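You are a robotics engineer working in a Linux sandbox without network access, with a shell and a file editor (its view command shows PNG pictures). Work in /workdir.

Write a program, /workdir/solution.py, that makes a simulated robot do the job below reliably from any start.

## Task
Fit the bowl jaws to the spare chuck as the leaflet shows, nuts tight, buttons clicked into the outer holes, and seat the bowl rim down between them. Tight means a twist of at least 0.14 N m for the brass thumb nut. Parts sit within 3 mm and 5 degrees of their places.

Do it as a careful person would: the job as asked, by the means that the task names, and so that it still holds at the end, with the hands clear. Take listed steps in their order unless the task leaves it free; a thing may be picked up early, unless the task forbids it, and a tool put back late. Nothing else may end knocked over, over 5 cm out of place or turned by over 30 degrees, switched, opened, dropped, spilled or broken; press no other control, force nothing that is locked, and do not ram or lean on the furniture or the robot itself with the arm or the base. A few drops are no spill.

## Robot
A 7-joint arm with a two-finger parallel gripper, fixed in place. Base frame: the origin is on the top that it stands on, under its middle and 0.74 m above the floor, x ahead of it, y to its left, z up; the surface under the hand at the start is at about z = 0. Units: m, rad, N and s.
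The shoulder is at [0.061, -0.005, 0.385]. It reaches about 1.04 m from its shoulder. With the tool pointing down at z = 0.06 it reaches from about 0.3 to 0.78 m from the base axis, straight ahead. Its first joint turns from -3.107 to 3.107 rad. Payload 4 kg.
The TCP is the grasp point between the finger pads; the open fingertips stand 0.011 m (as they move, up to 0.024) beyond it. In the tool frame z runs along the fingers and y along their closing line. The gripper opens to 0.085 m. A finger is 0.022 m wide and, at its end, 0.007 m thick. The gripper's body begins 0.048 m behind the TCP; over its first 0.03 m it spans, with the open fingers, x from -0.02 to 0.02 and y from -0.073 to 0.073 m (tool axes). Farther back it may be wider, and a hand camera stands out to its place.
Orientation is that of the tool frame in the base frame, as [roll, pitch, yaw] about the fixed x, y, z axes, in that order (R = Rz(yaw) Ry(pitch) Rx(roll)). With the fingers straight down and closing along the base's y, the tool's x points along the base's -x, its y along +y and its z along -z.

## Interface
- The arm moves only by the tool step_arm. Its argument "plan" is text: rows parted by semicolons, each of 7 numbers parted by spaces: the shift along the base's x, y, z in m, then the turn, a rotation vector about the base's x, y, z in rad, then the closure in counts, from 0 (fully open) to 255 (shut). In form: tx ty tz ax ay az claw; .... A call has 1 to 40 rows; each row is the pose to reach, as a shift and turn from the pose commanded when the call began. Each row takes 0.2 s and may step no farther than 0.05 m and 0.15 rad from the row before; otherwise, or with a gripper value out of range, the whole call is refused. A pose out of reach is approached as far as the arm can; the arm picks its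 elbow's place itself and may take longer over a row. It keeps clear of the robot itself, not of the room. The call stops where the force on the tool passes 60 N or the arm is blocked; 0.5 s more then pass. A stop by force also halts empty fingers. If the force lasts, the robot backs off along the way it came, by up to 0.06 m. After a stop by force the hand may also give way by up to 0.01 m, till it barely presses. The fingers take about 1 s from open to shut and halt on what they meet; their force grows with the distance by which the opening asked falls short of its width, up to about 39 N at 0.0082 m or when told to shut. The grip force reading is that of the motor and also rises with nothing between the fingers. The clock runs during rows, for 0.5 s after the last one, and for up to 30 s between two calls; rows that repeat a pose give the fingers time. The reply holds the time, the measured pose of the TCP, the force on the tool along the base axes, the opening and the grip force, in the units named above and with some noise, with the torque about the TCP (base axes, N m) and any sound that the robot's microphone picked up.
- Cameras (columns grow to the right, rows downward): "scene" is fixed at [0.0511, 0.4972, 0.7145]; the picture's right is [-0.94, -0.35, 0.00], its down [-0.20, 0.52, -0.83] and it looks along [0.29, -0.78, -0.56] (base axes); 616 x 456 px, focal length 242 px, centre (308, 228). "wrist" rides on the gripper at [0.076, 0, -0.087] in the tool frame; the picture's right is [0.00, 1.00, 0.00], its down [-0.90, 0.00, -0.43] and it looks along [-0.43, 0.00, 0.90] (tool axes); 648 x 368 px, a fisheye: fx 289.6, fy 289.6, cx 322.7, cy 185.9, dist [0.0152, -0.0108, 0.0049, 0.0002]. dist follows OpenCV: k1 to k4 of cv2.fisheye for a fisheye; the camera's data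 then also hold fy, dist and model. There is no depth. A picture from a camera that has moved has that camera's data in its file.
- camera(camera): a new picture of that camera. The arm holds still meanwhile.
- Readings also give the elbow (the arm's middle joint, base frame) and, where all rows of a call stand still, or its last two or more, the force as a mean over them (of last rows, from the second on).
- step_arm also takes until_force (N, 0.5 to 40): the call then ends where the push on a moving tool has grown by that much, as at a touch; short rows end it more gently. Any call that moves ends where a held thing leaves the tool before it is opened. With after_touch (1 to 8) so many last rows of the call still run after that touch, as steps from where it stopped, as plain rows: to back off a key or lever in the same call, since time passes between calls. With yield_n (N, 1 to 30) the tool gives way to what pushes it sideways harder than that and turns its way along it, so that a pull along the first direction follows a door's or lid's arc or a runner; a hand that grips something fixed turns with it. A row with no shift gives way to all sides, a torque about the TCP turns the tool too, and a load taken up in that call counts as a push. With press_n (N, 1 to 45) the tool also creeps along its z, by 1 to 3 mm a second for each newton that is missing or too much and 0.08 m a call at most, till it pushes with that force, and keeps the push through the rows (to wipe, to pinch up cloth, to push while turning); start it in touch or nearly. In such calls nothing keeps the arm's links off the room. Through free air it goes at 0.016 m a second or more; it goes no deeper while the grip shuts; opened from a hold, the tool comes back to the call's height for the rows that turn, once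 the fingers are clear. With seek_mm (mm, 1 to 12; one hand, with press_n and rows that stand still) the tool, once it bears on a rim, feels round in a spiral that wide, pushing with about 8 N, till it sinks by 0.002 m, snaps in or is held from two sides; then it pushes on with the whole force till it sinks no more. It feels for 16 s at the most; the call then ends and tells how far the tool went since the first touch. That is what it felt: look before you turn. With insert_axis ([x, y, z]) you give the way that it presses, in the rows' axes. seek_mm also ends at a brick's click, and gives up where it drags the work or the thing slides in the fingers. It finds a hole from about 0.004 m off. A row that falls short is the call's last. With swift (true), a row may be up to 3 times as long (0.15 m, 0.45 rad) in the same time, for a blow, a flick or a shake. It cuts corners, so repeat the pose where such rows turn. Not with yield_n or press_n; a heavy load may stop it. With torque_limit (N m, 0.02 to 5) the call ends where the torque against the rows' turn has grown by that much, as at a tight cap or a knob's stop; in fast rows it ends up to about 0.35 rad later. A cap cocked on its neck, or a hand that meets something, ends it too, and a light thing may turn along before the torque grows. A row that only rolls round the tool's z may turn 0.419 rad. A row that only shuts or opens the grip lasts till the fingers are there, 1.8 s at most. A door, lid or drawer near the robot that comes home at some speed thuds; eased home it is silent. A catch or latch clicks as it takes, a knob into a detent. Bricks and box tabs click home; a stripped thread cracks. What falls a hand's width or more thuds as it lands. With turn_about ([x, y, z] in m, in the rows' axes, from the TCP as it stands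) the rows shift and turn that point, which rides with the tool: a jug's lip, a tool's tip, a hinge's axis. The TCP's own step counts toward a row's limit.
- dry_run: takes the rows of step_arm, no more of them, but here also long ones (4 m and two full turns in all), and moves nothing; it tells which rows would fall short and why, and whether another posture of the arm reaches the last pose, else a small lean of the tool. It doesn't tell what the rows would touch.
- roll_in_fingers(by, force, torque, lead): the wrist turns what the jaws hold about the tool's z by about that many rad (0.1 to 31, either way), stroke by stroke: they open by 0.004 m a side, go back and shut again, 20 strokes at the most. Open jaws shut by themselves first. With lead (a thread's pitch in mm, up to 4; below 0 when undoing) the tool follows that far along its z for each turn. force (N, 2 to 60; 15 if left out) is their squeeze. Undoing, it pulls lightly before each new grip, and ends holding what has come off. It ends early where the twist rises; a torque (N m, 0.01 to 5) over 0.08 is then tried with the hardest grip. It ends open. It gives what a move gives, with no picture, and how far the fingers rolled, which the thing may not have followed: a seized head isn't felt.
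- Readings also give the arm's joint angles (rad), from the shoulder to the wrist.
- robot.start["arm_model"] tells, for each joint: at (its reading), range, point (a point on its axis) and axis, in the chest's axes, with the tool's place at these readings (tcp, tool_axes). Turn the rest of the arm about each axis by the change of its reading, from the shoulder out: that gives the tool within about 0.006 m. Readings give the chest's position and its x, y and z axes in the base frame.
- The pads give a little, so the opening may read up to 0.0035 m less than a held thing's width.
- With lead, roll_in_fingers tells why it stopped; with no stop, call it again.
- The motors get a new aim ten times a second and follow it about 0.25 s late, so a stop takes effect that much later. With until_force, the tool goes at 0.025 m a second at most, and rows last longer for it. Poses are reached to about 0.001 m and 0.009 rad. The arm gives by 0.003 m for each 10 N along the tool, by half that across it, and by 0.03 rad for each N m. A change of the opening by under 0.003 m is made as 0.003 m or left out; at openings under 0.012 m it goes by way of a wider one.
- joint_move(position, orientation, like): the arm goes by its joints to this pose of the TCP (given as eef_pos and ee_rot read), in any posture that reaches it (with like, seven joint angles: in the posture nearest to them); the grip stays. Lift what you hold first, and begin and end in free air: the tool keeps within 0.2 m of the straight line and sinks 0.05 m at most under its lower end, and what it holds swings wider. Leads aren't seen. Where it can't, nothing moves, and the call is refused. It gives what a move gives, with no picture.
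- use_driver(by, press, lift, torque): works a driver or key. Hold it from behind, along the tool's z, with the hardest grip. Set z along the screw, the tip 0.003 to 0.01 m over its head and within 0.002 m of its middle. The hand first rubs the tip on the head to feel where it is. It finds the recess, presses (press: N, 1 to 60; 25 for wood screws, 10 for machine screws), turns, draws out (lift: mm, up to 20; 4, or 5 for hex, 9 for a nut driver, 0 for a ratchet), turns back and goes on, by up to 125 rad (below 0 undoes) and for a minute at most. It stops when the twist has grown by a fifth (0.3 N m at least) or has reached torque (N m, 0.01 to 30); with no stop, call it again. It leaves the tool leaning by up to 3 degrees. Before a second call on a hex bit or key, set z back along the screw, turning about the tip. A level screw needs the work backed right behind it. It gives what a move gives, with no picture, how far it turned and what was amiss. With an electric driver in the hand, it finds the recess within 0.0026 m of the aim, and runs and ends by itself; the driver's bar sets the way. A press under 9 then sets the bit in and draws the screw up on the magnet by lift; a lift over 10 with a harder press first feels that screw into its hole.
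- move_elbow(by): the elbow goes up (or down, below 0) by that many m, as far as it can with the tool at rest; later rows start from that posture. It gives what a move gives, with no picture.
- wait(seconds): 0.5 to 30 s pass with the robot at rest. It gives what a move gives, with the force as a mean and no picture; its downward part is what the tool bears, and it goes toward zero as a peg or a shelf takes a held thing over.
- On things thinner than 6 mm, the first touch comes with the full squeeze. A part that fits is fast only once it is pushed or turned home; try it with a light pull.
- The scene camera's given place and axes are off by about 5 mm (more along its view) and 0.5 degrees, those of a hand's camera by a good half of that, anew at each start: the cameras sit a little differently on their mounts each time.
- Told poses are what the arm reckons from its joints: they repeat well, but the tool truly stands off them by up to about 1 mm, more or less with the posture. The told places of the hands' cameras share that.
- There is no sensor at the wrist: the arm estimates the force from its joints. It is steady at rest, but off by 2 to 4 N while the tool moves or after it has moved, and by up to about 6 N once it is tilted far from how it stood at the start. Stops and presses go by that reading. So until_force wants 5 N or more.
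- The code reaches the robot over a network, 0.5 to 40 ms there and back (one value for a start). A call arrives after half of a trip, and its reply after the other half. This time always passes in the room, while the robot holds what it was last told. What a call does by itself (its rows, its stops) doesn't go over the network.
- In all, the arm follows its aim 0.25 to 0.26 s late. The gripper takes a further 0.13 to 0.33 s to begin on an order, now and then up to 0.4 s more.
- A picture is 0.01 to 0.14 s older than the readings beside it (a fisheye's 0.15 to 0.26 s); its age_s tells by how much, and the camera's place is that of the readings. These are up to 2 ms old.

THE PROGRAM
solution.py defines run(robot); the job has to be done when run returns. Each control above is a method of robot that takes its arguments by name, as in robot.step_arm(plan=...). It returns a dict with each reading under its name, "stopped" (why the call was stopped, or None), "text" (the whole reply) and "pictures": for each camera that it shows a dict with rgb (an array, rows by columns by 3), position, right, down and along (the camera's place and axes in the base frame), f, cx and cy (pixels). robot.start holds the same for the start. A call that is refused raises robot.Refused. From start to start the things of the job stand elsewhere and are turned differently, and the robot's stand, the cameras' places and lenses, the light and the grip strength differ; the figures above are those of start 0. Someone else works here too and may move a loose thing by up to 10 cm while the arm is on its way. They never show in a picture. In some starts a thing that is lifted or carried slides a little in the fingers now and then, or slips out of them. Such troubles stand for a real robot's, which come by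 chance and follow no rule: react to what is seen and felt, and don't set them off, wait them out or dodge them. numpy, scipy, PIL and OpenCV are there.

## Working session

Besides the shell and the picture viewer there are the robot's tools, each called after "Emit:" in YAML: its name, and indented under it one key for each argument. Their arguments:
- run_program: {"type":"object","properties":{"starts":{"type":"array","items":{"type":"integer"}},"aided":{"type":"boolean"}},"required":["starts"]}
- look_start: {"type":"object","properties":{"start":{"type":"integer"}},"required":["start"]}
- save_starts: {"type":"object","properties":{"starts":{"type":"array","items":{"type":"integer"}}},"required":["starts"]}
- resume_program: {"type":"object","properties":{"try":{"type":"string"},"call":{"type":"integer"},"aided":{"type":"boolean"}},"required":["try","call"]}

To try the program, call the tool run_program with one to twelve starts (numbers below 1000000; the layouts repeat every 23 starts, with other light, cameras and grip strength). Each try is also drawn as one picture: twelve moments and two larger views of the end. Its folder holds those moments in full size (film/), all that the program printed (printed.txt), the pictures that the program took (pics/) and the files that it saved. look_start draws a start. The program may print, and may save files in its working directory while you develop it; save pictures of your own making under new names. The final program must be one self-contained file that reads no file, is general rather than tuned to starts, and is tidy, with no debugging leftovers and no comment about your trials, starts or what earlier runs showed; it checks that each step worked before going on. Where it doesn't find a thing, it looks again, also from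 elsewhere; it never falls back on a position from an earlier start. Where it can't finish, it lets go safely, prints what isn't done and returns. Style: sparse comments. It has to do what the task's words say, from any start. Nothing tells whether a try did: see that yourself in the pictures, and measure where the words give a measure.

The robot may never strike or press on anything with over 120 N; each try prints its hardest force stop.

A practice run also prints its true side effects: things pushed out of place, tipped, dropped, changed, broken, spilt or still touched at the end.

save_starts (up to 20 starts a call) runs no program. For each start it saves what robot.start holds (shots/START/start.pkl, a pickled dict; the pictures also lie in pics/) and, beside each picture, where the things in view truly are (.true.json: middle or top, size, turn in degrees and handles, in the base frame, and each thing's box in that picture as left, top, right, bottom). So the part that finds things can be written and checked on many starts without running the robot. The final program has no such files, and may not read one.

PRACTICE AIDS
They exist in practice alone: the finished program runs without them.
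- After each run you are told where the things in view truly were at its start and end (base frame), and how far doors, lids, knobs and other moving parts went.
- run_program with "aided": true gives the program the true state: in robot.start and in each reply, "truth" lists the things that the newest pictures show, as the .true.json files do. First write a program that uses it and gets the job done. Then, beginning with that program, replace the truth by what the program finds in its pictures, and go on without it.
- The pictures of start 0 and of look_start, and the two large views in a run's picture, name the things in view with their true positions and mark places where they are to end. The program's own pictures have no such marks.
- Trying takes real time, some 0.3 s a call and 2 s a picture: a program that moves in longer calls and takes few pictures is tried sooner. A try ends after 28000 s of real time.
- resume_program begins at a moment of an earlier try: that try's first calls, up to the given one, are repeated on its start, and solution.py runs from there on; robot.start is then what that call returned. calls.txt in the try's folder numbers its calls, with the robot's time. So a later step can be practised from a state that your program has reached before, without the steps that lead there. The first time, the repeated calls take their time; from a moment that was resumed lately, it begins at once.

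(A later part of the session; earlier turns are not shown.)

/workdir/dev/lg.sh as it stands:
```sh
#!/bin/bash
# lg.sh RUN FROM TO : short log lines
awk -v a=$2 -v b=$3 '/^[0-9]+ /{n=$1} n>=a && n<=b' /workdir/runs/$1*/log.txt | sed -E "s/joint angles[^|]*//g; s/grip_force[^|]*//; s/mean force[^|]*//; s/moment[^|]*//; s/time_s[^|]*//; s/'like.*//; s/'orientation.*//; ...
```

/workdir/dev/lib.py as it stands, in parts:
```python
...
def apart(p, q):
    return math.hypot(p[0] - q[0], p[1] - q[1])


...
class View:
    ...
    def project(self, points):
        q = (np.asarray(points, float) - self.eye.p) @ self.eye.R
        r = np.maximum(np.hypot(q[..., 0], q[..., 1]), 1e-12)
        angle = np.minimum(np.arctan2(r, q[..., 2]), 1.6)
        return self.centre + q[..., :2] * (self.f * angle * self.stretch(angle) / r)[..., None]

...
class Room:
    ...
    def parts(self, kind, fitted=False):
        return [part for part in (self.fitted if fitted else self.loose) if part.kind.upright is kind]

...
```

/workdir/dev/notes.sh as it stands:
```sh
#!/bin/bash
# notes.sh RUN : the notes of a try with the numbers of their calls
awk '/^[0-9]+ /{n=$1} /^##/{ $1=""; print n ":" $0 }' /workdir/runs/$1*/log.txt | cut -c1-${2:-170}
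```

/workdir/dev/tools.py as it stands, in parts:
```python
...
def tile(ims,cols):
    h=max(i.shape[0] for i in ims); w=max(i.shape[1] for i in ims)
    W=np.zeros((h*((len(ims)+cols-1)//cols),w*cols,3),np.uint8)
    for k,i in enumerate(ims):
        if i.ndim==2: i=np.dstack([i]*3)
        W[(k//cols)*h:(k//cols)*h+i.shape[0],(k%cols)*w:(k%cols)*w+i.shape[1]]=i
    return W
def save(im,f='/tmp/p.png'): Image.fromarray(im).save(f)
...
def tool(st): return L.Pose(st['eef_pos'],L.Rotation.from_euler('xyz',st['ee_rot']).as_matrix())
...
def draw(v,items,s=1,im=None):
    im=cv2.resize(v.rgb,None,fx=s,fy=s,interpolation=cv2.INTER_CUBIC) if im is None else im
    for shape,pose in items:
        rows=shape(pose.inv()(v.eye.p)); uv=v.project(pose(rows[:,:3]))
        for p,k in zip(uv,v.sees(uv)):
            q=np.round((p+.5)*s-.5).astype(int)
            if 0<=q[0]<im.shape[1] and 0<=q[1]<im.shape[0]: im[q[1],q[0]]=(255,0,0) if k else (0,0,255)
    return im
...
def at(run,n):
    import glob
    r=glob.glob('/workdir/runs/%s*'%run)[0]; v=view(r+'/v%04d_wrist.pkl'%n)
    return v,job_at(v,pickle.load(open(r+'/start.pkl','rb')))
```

```bash
cd /workdir/dev; ./notes.sh 029_start173 150 | awk -F: '$1<520' | grep -v -E 'feel|sight|offer'; ./lg.sh 029_start173 34 46 230; echo; ./notes.sh 029_start174 150 | awk -F: '$1<260' | grep -v -E 'sight|offer'; ./lg.sh 029_start174 150 168 230
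```

```text
21: cal 0.9328 [ 0.5462 -0.0686 0. ]
27: found [4, 4, 8, 1] True
34: located jaw plate [ 0.6835 -0.3149 0.0283] 0.2097 -144.9686
34: grip 0.0585 0.0 0.0 True
42: Trying again: the jaw plate slipped out of the fingers.
49: search [4]
56: located jaw plate [ 0.548 -0.1555 0.0262] 3.637 161.3849
57: push [-5.536 19.1805 -1.2091] [ 0. 0. -1.]
66: search [4]
73: grip 0.0585 0.0 0.0 True
88: lower 0.4204 [-0.1 -0.9 0.3]
92: confirm 0.94 0.96 203 [-0.3779 -0.0649 0. ] 0.1509
101: located jaw plate [ 0.5433 -0.1473 0.0255] 2.9922 167.3488
102: push [-16.8935 -10.6989 -0.3811] [-0.342 0. -0.9397]
113: search [2]
116: search [3]
124: located jaw plate [ 0.5304 -0.1504 0.0196] 17.9109 170.2159
125: push [13.7186 13.5018 5.4315] [ 0.483 0.1294 -0.866 ]
134: search [2]
137: search [3]
144: grip 0.0585 0.0 0.0 True
159: lower 0.4077 [-2. -1.6 3.7]
163: confirm 0.91 0.95 204 [ 0.0994 -0.4859 0. ] 0.2806
174: located jaw plate [ 0.5342 -0.147 0.0197] 21.0041 167.7723
175: push [14.2772 12.5965 6.1229] [ 0.6428 0. -0.766 ]
185: search [2]
194: located jaw plate [ 0.5377 -0.1438 0.0211] 24.829 167.2012
195: push [14.3168 12.0338 7.0864] [ 0.6428 0. -0.766 ]
205: search [2]
212: located jaw plate [ 0.8081 -0.3484 0.0245] 15.0549 147.1036
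212: grip 0.0585 35.0 2.2217 False
220: park [ 0.6279 -0.2629 0.028 ] [ 0.4391 -0.3655 -0.8207]
225: parked [ 0.7994 -0.2772 0.3912] [-2.7 -4. -2.5]
235: grip 0.0585 0.0 0.0 True
250: lower 0.2964 [-0.6 0. -1.8]
254: confirm 0.97 0.97 203 [ 0.6054 -0.1409 0. ] 0.1835
263: located jaw plate [ 0.5377 -0.1436 0.0212] 24.9088 166.7538
264: push [14.3627 11.925 7.1767] [ 0.6428 0. -0.766 ]
274: search [1]
283: located jaw plate [ 0.5378 -0.1437 0.0216] 24.1596 166.3856
284: push [14.4998 11.9078 6.9252] [ 0.1228 0.1228 -0.9848]
293: search [0]
296: search [0]
299: search [0]
302: search [1]
306: Trying again: a jaw plate is not where it was.
313: search [0]
316: search [0]
319: search [0]
322: search [1]
331: located jaw plate [ 0.5409 -0.1458 0.0211] 23.2172 164.6387
332: push [-17.3645 -8.7296 -4.719 ] [-0.3536 0.3536 -0.866 ]
341: search [1]
348: located jaw plate [ 0.5312 -0.154 0.0185] 17.6119 166.5515
349: push [14.6285 12.6 5.2199] [ 0.5 0. -0.866]
360: search [1]
368: located jaw plate [ 0.5357 -0.151 0.0197] 16.7286 164.6078
369: push [15.2663 12.1125 4.4976] [ 0.1228 0.1228 -0.9848]
378: search [1]
386: located jaw plate [ 0.5382 -0.1463 0.0208] 22.6002 158.8798
386: Trying again: no grip on a jaw plate is clear.
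397: located jaw plate [ 0.5379 -0.1463 0.0207] 22.8131 158.8977
398: push [ 8.3522 -17.2015 -5.8608] [ 0. 0.766 -0.6428]
407: search [1]
414: located jaw plate [ 0.5408 -0.1504 0.0198] 19.7271 172.8053
415: push [-15.5765 -11.4557 -5.1129] [-0.171 0.2962 -0.9397]
427: search [1]
435: located jaw plate [ 0.5334 -0.155 0.0188] 16.9319 167.9855
436: push [14.4164 12.9942 4.829 ] [ 0.3304 0.0885 -0.9397]
446: search [1]
454: located jaw plate [ 0.5364 -0.1512 0.0192] 18.0011 166.8644
455: push [14.7652 12.5957 4.8311] [ 0.1228 0.1228 -0.9848]
464: search [0]
467: search [0]
470: search [0]
473: search [1]
477: Trying again: a jaw plate is not where it was.
484: search [0]
487: search [1]
491: Trying again: a jaw plate is not where it was.
498: search [0]
501: search [1]
505: Trying again: a jaw plate is not where it was.
512: search [0]
515: search [1]
519: Trying again: a jaw plate is not where it was.
34 camera wrist
## located jaw plate [ 0.6835 -0.3149 0.0283] 0.2097 -144.9686
## grip 0.0585 0.0 0.0 True
35 step_arm {'rows': (3, ' 0 0 0 0 0 0 49')} -> p: [0.6833, -0.3147, 0.0695] ee_rot: [-3.14, 0.004, 0.611] F: [-1.1, -1.8, -0.3] g: 0.0691 
36 step_arm {'rows': (3, ' 0.0002 0.0003 -0.0076 -0.0036 0.0005 -0.0025 49')} -> p: [0.6837, -0.3149, 0.0615] ee_rot: [3.138, 0.004, 0.611] F: [-1.0, 0.0, -1.0] g: 0.0691 
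37 step_arm {'until_force': 8, 'rows': (6, ' -0.0000 -0.0000 -0.0220 0 0 0 49')} -> p: [0.6836, -0.3147, 0.0387] ee_rot: [3.138, 0.004, 0.611] F: [1.5, -1.0, 0.0] g: 0.0691 
38 step_arm {'rows': (3, ' 0 0 0 0 0 0 255')} -> p: [0.6838, -0.3147, 0.0392] ee_rot: [3.138, 0.004, 0.611] F: [1.4, -0.8, 1.0] g: 0.0589 
39 step_arm {'rows': (5, ' 0.0000 0.0000 0.0120 0 0 0 255')} -> p: [0.6842, -0.3151, 0.0512] ee_rot: [3.138, 0.004, 0.611] F: [-2.2, -3.0, -1.6] g: 0.0589 
40 step_arm {'rows': (5, ' 0 0 0.0250 0 0 0 255')} -> p: [0.6838, -0.3146, 0.0765] ee_rot: [3.138, 0.004, 0.611] F: [-1.2, -0.4, -2.2] g: 0.0589 
41 joint_move {'position': [0.6838, -0.3146, 0.1], -> p: [0.6833, -0.3151, 0.0991] ee_rot: [3.138, 0.004, 0.611] F: [-0.5, 0.6, -1.0] g: 0.0589 
42 joint_move {'position': [0.5098, -0.0991, 0.1493], -> p: [0.5683, -0.1408, 0.1401] ee_rot: [-3.138, -0.002, -0.55] F: [0.2, -0.7, -1.2] g: 0.0408 stopped: the held thing left the tool
## Trying again: the jaw plate slipped out of the fingers.
44 step_arm {'rows': (3, ' 0 0 0 0 0 0 165')} -> p: [0.5687, -0.1413, 0.14] ee_rot: [-3.138, 0.0, -0.55] F: [0.2, -1.8, -0.3] g: 0.03 
45 step_arm {'rows': (6, ' 0 0 0.0400 0 0 0 165')} -> p: [0.5688, -0.1423, 0.1803] ee_rot: [-3.138, -0.002, -0.55] F: [-0.4, -0.2, 0.4] g: 0.03 
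46 step_arm {'rows': (3, ' 0 0 0 0 0 0 0')} -> p: [0.5687, -0.1423, 0.18] ee_rot: [-3.138, -0.002, -0.55] F: [-0.5, -0.1, 0.3] g: 0.0853 

21: cal 0.9512 [ 0.5307 -0.1249 0. ]
27: found [4, 4, 8, 1] True
34: located jaw plate [ 0.5843 -0.3306 0.0283] 0.3009 134.7805
34: grip 0.0585 0.0 0.0 True
43: feel 0.95 171 [-0.6423 -0.0421 0.4037] [-0.0642 -0.4974 0.0793] 0.0589
46: feel 0.97 170 [ 0.2638 0.0061 -0.3382] [ 0.1493 0.1932 -0.0358] 0.0589
48: lower 0.1437 [ 0.5 -1.4 5.8]
52: confirm 0.96 0.95 199 [-0.1907 -0.2034 0. ] 0.3192
61: grip 0.0585 0.0 0.0 True
71: feel 0.94 170 [-0.2264 -0.0561 0.1451] [ 0.3778 -0.2996 -0.0017] 0.0589
74: feel 0.94 170 [-0.0646 0.0036 0.078 ] [0.0289 0.0051 0.0367] 0.0589
76: lower 0.1773 [ 0.5 -0.3 3.4]
80: confirm 0.94 0.94 200 [0.187 0.0189 0. ] 0.054
89: Trying again: a jaw plate is not where it was.
96: search [2]
103: located jaw plate [ 0.7244 -0.297 0.0283] 0.3346 132.8558
103: grip 0.0585 5.0 0.1745 True
113: feel 0.97 172 [-0.5183 0.0417 1.0666] [-0.4332 -0.5588 -0.0734] 0.0589
116: feel 0.98 173 [ 0.0567 -0.0088 -0.0725] [ 0.002 0.0291 -0.0189] 0.0589
118: lower -0.2002 [-0.7 -0.5 2.3]
122: confirm 0.98 0.97 201 [-0.1916 -0.4402 0. ] 0.1394
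131: located jaw plate [ 0.702 -0.476 0.0283] 0.2733 -160.1574
131: grip 0.0585 35.0 2.2217 False
141: park [ 0.5986 -0.3325 0.028 ] [ 0.5402 0.1967 -0.8182]
144: parked [0.0133 0.0617 0.2497] [ 1.3 -3.4 2.3]
153: located jaw plate [ 0.5989 -0.3326 0.0284] 0.2617 -160.0352
153: grip 0.0585 0.0 0.0 True
161: Trying again: the jaw plate slipped out of the fingers.
168: search [1]
178: drag [ 0. 35. 0.] [ 0. 0. -1.]
186: search [1]
193: located jaw plate [0.5967 0.0028 0.0105] 0.2018 153.2677
193: grip 0.0585 0.0 0.0 True
203: feel 0.94 171 [-0.0806 0.0159 0.3922] [ 0.4998 -0.7093 0.0231] 0.0589
206: feel 0.92 171 [-0.1922 -0.0113 0.2203] [-0.3212 -0.1162 -0.0519] 0.0589
208: lower -0.2885 [-0.6 -0.6 3.4]
212: confirm 0.91 0.92 199 [-0.0737 0.0159 0. ] 0.3124
219: located thumb nut 0 [ 0.7387 -0.2301 0.032 ]
219: grip 0.0208 0.0 0.0 True
230: feel 0.81 62 [ 0. -0.0112 -1.0289] [-0. 0. 0.] 0.0209
233: feel 0.78 63 [ 0. -0.0429 -0.8402] [-0. 0. 0.] 0.0209
235: lower 5.7992 [0. 0.4 1.9]
240: inspect thumb nut 0.80 92 [-0.0276 -0.0234 6.0512] 0.0
242: roll False
248: inspect thumb nut 0.75 92 [-0.0183 0.0065 3.4862] 0.0
250: roll False
256: inspect thumb nut 0.72 92 [-0.0097 0.0246 1.0085] 0.0
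258: roll True
150 camera wrist
151 step_arm {'rows': (6, ' 0.0002 -0.0001 -0.0450 0 0 0 49')} -> p: [0.5989, -0.3329, 0.0689] ee_rot: [-3.138, 0.0, 0.349] F: [-1.3, -0.2, 1.4] g: 0.0691 
153 camera wrist
## located jaw plate [ 0.5989 -0.3326 0.0284] 0.2617 -160.0352
## grip 0.0585 0.0 0.0 True
154 step_arm {'rows': (3, ' 0 0 0 0 0 0 49')} -> p: [0.5989, -0.3329, 0.0691] ee_rot: [-3.138, 0.0, 0.349] F: [-1.4, -0.1, 1.5] g: 0.0691 
155 step_arm {'rows': (3, ' -0.0000 0.0000 -0.0076 0.0004 -0.0045 -0.0006 49')} -> p: [0.5987, -0.3328, 0.0612] ee_rot: [3.141, -0.009, 0.349] F: [0.3, 0.3, 1.7] g: 0.0691 
156 step_arm {'until_force': 8, 'rows': (6, ' 0.0001 0.0000 -0.0220 0 0 0 49')} -> p: [0.5989, -0.3329, 0.039] ee_rot: [3.141, -0.009, 0.349] F: [0.0, -1.6, 0.1] g: 0.0691 
157 step_arm {'rows': (3, ' 0 0 0 0 0 0 255')} -> p: [0.5988, -0.3329, 0.0394] ee_rot: [3.141, -0.009, 0.349] F: [-0.5, -1.4, 0.5] g: 0.0589 
158 step_arm {'rows': (5, ' -0.0000 -0.0000 0.0120 0 0 0 255')} -> p: [0.599, -0.3321, 0.051] ee_rot: [3.141, -0.009, 0.349] F: [0.9, -0.4, -1.5] g: 0.0589 
159 step_arm {'rows': (5, ' 0 0 0.0250 0 0 0 255')} -> p: [0.5985, -0.3326, 0.0762] ee_rot: [3.141, -0.009, 0.349] F: [0.8, -1.0, -1.8] g: 0.0589 
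160 joint_move {'position': [0.5985, -0.3326, 0.13], -> p: [0.5987, -0.3325, 0.1307] ee_rot: [3.141, -0.009, 0.349] F: [-0.6, -1.2, -1.7] g: 0.0589 
161 joint_move {'position': [0.5530, -0.0828, 0.1496], -> p: [0.5581, -0.0912, 0.1496] ee_rot: [-3.142, 0.0, 2.573] F: [0.9, -1.2, 1.0] g: 0.0425 stopped: the held thing left the tool
## Trying again: the jaw plate slipped out of the fingers.
163 step_arm {'rows': (3, ' 0 0 0 0 0 0 165')} -> p: [0.558, -0.0916, 0.1497] ee_rot: [-3.142, 0.002, 2.573] F: [0.2, -0.7, 1.1] g: 0.0301 
164 step_arm {'rows': (6, ' 0 0 0.0400 0 0 0 165')} -> p: [0.5578, -0.0915, 0.1902] ee_rot: [-3.142, 0.002, 2.573] F: [-0.2, -1.6, -1.2] g: 0.0301 
165 step_arm {'rows': (3, ' 0 0 0 0 0 0 0')} -> p: [0.5582, -0.0916, 0.189] ee_rot: [-3.142, 0.002, 2.573] F: [-0.2, -1.2, -0.2] g: 0.0851 
166 joint_move {'position': [0.5488, -0.1371, 0.2071], -> p: [0.5492, -0.1371, 0.2069] ee_rot: [3.138, -0.318, 1.389] F: [2.1, -0.7, 0.5] g: 0.0851 
168 camera wrist
## search [1]
```

```bash
cd /workdir/dev; cat > t20.py <<'E'
from tools import *
ims=[]
for run,n in (('029_start172',91),('029_start172',155),('029_start172',263),('029_start172',271),('029_start173',49),('029_start173',56),('029_start173',283),('029_start173',477)):
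    v,j=at(run,n)
    ims.append(draw(v,[(L.plate_shape,p.pose) for p in j.room.parts(L.PLATE)]))
save(tile(ims,2))
E
python3 t20.py
```

```text
(no output)
```

View /tmp/p.png

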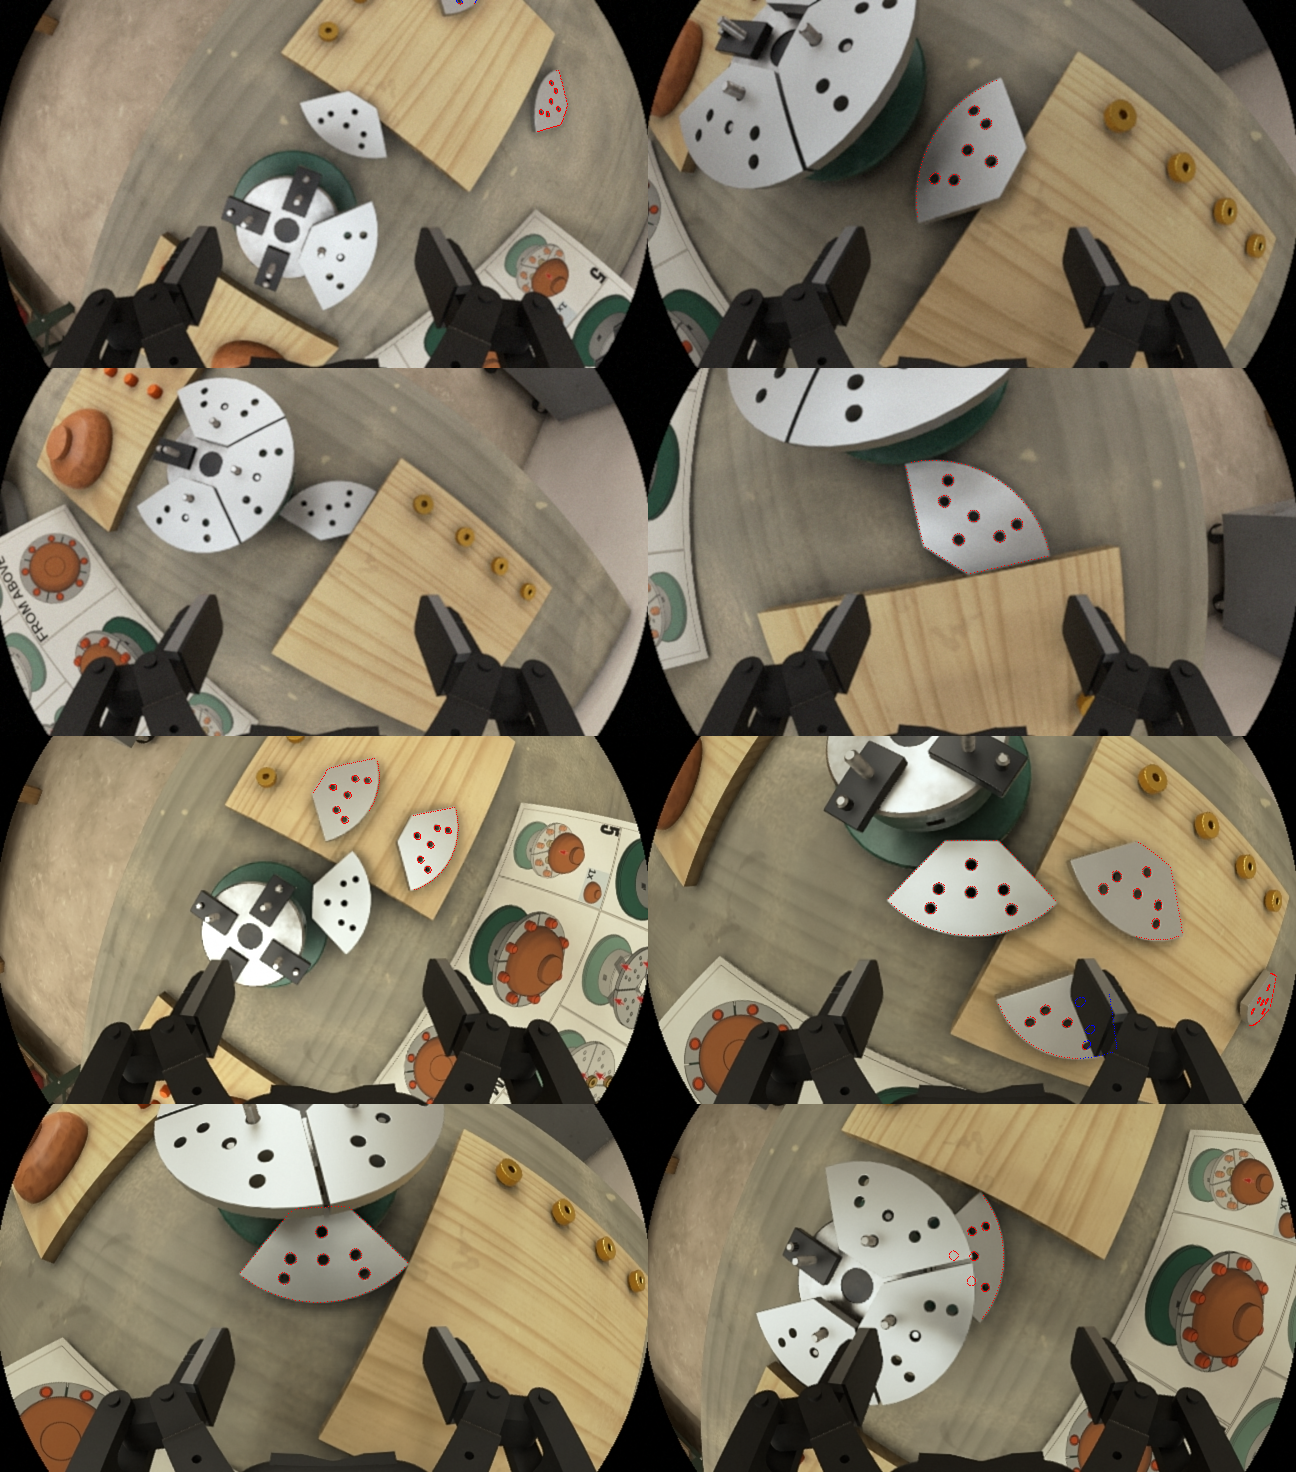

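```bash
cd /workdir/dev; cat > t21.py <<'E'
from tools import *
ims=[]
for run,n in (('029_start174',193),('029_start174',153),('029_start174',206),('029_start174',116)):
    v,j=at(run,n)
    P=j.room.parts(L.PLATE)[0].pose if j.held is None else v.tool@j.held
    if j.held is None: P=min(j.room.parts(L.PLATE),key=lambda p:L.apart(p.middle,v.tool.p)).pose
    c=v.project(P(L.PLATE_MID)).astype(int); w=110
    im=np.pad(v.rgb,((w,w),(w,w),(0,0)))[c[1]:c[1]+2*w,c[0]:c[0]+2*w]
    ims.append(cv2.resize(np.clip((im/255.)**0.7*255,0,255).astype(np.uint8),None,fx=3,fy=3,interpolation=cv2.INTER_CUBIC))
save(tile(ims,2))
E
python3 t21.py; ./notes.sh 029_start174 150 | awk -F: '$1>380 && $1<1060' | grep -v -E 'sight|offer|feel|located|grip'
```

```text
395: lower 6.0934 [ 1. -0.3 1.1]
402: inspect thumb nut 0.80 92 [-0.0016 0.0137 6.3951] 0.0
404: roll False
410: inspect thumb nut 0.74 92 [0.0176 0.0686 3.7978] 0.0
412: roll False
418: inspect thumb nut 0.74 92 [0.0076 0.0114 1.2823] 0.0
420: roll True
422: roll None
428: inspect thumb nut 0.90 92 [0.0237 0.0576 0.3658] 0.0
452: lower 4.9999 [ 0.1 -0.3 0.6]
460: pushed 2.3999 3 [-2.2 -0.3 13.8]
465: inspect button 0.92 72 [-0.1981 0.0804 0.0469] 0.8526
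490: lower 6.7996 [-0.6 0.4 0.9]
500: pushed 2.4996 3 [-2.1 1.4 12.7]
505: inspect button 0.99 72 [0.0663 0.3834 1.0914] 1.0831
529: lower -0.3001 [-1.4 0.6 4.9]
540: pushed -0.3001 0 [-1.3 -0.6 24.8]
545: inspect button 0.96 72 [-0.1654 -0.1826 0.8244] 0.639
570: pushed 2.3636 0 [-4.4 0.4 51.3]
575: inspect button 0.96 72 [-0.2784 0.1291 -0.5982] 1.2444
602: lower 7.3994 [ 0.7 -0.1 2.6]
613: pushed 2.0994 3 [-3.3 0.5 21.1]
618: inspect button 0.88 72 [-0.0682 0.1659 0.2027] 0.6306
643: lower 6.0998 [0.8 0. 2. ]
652: pushed 2.1998 3 [-1.6 0.3 15.3]
657: inspect button 0.92 72 [-0.3243 0.135 -0.2255] 1.3211
681: lower 7.6 [0. 1. 3.8]
692: pushed 2.4 3 [-0.5 0.3 18.2]
697: inspect button 0.94 72 [-0.2502 0.1986 -0.2643] 1.1915
722: lower 6.9989 [ 0.6 -0.1 2.8]
734: pushed 1.9989 3 [-2. 0.7 18. ]
739: inspect button 0.85 73 [-0.1872 0.4248 -1.574 ] 1.7652
762: lower -0.2013 [-0.2 -0.6 5.7]
772: pushed -0.4013 0 [-0.9 -0.4 25.2]
777: inspect button 0.74 73 [ 0.1788 1.1454 -1.0415] 3.9429
800: pushed 2.1636 0 [-4.2 0.4 50.6]
805: inspect button 0.67 72 [ 0.7294 1.3306 -1.1806] 5.2835
828: pushed 2.0636 0 [-4.1 0.5 51.1]
833: inspect button 0.62 72 [ 0.9228 1.5656 -1.6466] 6.3462
857: pushed 2.3636 0 [-5. 1.3 52.7]
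862: inspect button 0.58 72 [ 0.6704 1.7522 -2.1595] 6.5939
885: pushed 2.0636 0 [-4.7 1.2 50.2]
888: Trying again: a button does not go home.
895: search [1]
916: lower 8.0 [ 0.6 -0.4 2.3]
933: pushed -0.7 0 [-1.9 -1. 27.4]
938: inspect button 0.71 73 [-0.0601 1.2236 -1.6212] 4.2752
961: pushed 2.2636 0 [-4.8 0.6 50.5]
966: inspect button 0.65 72 [ 0.6842 1.1405 -2.0748] 4.6289
990: pushed 2.2636 0 [-4.3 0.2 53.4]
995: inspect button 0.56 72 [ 0.7736 1.4416 -2.1673] 5.7108
1018: pushed 2.1636 0 [-4. 0.8 51.1]
1023: inspect button 0.55 73 [ 1.6909 1.7165 -1.6025] 8.5292
1047: pushed 2.2636 0 [-3.9 0.8 53.5]
1050: Trying again: a button does not go home.
1057: search [1]
```

View /tmp/p.png

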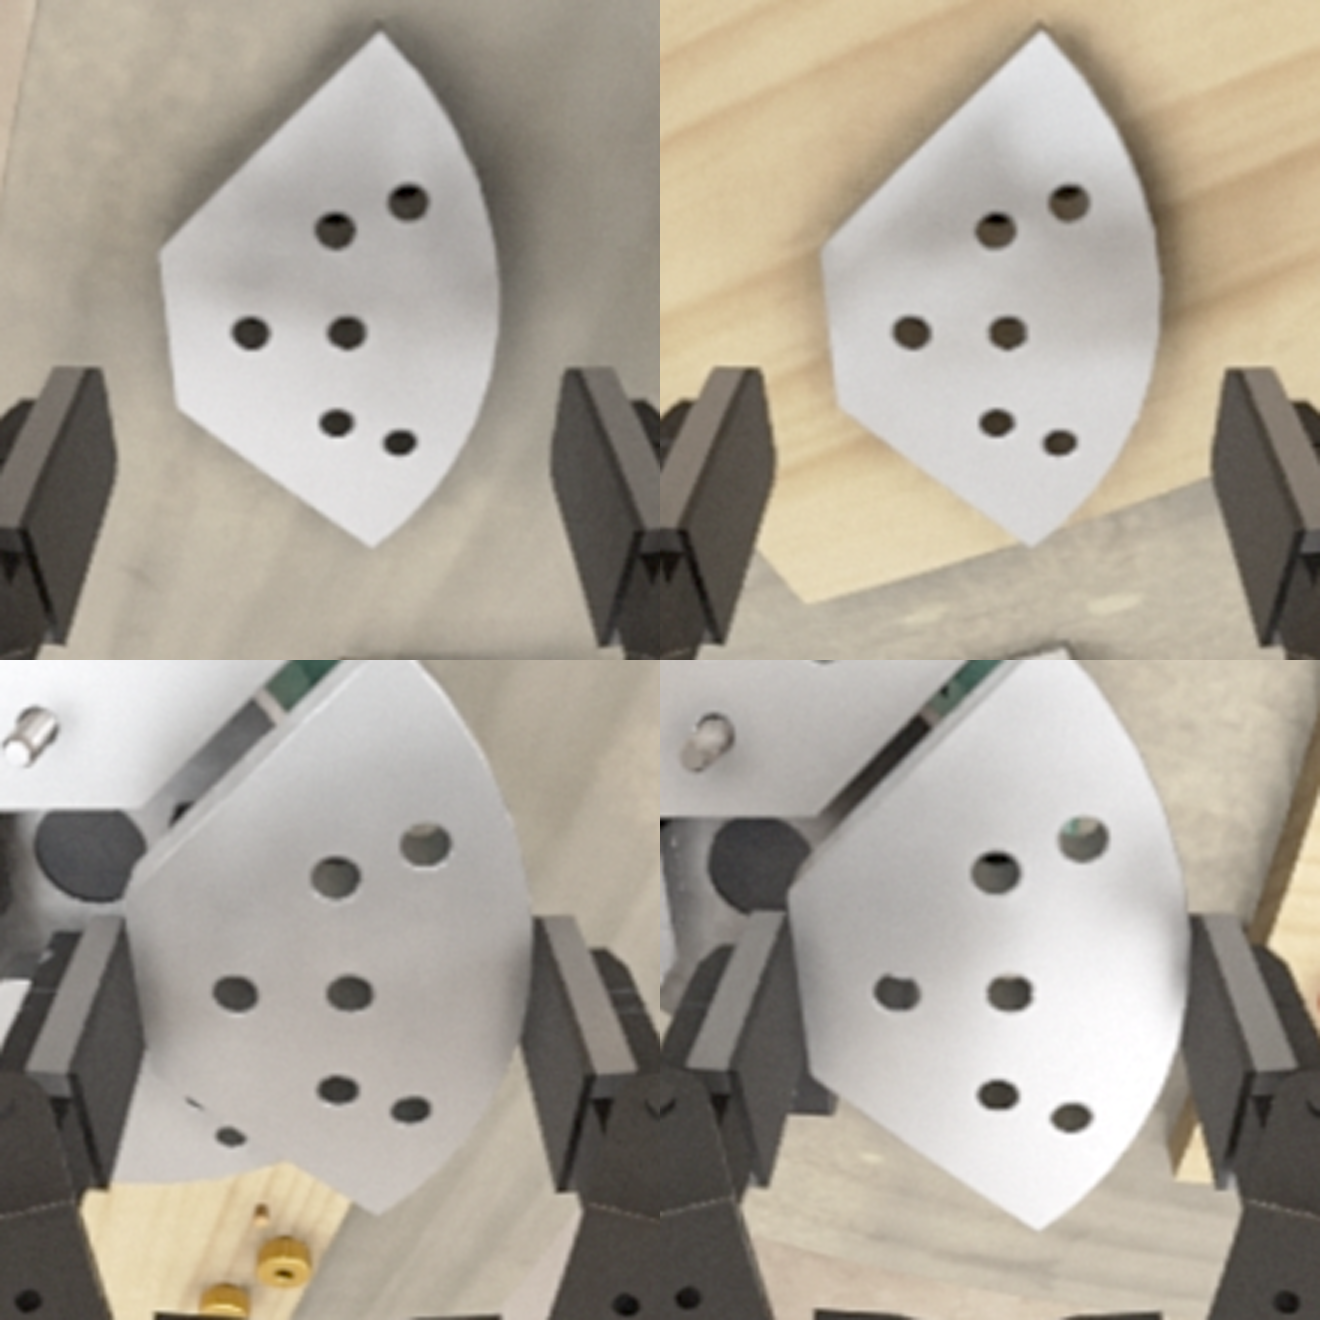

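```bash
cd /workdir/dev; python3 - <<'E'
import re,glob,numpy as np,collections
rows=[]
for f in sorted(glob.glob('/workdir/runs/02[3-9]*/log.txt')):
    N=[l for l in open(f) if l.startswith('##')]
    for i,l in enumerate(N):
        if l.startswith('## pushed'):
            prev=[x for x in N[max(i-2,0):i] if x.startswith('## lower')]
            if not prev or not (N[i-1].startswith('## lower') or N[i-1].startswith('## seek')): continue
            a=l.split(); rows.append((f.split('/')[3],float(prev[-1].split()[2]),float(a[2]),int(a[3]),float(l.replace(']',' ').split()[-1])))
ok=[r for r in rows if r[3]]; no=[r for r in rows if not r[3]]
print(len(ok),'clicked: lower',np.percentile([r[1] for r in ok],[0,1,5,50,100]).round(1),'end',np.percentile([r[2] for r in ok],[0,5,50,100]).round(1),'force',np.percentile([r[4] for r in ok],[0,50,95,100]))
for r in no:
    if r[0]!='029_start174': print(r)
print([r[1:3] for r in no if r[0]=='029_start174'])
E
for r in ../runs/02[3-9]_*; do ./notes.sh $(basename $r) | grep -c 'plate slipped'; done | awk '{s+=$1; n+=($1>0)} END{print s" plate slips in "n" of "NR" tries"}'; grep -h -A1 roll_in ../runs/029_start161/log.txt | grep -- '->' | sed 's/.*grip_force//' | cut -c1-420 | head -5
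```

```text
182 clicked: lower [5.  5.2 5.8 7.4 9.5] end [-2.1  1.7  2.3  3.2] force [ 7.6  17.75 23.79 26.8 ]
('025_start109', 0.2003, -0.9997, 0, 24.3)
('025_start109', -0.0994, -0.5994, 0, 25.2)
('026_start119', 5.9991, -0.7009, 0, 29.4)
('026_start119', -0.6012, -0.3012, 0, 25.0)
('026_start119', 4.999, -1.601, 0, 24.1)
('026_start119', 6.8998, -0.0002, 0, 24.0)
('026_start119', 5.9027, -0.7973, 0, 29.2)
('026_start119', -0.7003, -0.3003, 0, 26.2)
('026_start119', -1.4974, -0.2974, 0, 17.4)
('026_start119', 6.5006, -0.5994, 0, 29.0)
[(-0.3001, -0.3001), (-0.2013, -0.4013), (8.0, -0.7), (8.9999, -0.0001), (8.9998, -0.8007), (9.1001, -0.4989), (9.1007, -0.8985), (8.8996, -0.9984), (9.1002, -0.0994), (8.9001, -0.7985), (9.1003, -0.5965), (9.1002, -0.7005), (4.2223, 3.4223), (8.9994, -0.603), (8.8995, -1.3015)]
30 plate slips in 17 of 51 tries
: 0.1 | joint angles: [0.382, 0.901, 0.929, 1.957, -1.016, 0.833, -2.745] | fingers rolled: 16.232 | strokes: 6
: 0.0 | joint angles: [0.384, 0.902, 0.93, 1.957, -1.019, 0.833, -2.745] | fingers rolled: 16.232 | strokes: 6
: 0.0 | joint angles: [0.066, 0.738, 0.408, 1.929, -0.511, 0.581, -0.972] | fingers rolled: 5.044 | strokes: 4 | stopped: the twist at the wrist rose to the torque asked for
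: 0.1 | joint angles: [0.365, 0.885, 0.902, 1.943, -0.974, 0.827, -2.637] | fingers rolled: 2.007 | strokes: 3
: 0.2 | joint angles: [0.375, 0.953, 0.92, 1.796, -0.969, 0.904, -2.857] | fingers rolled: 16.232 | strokes: 6
```

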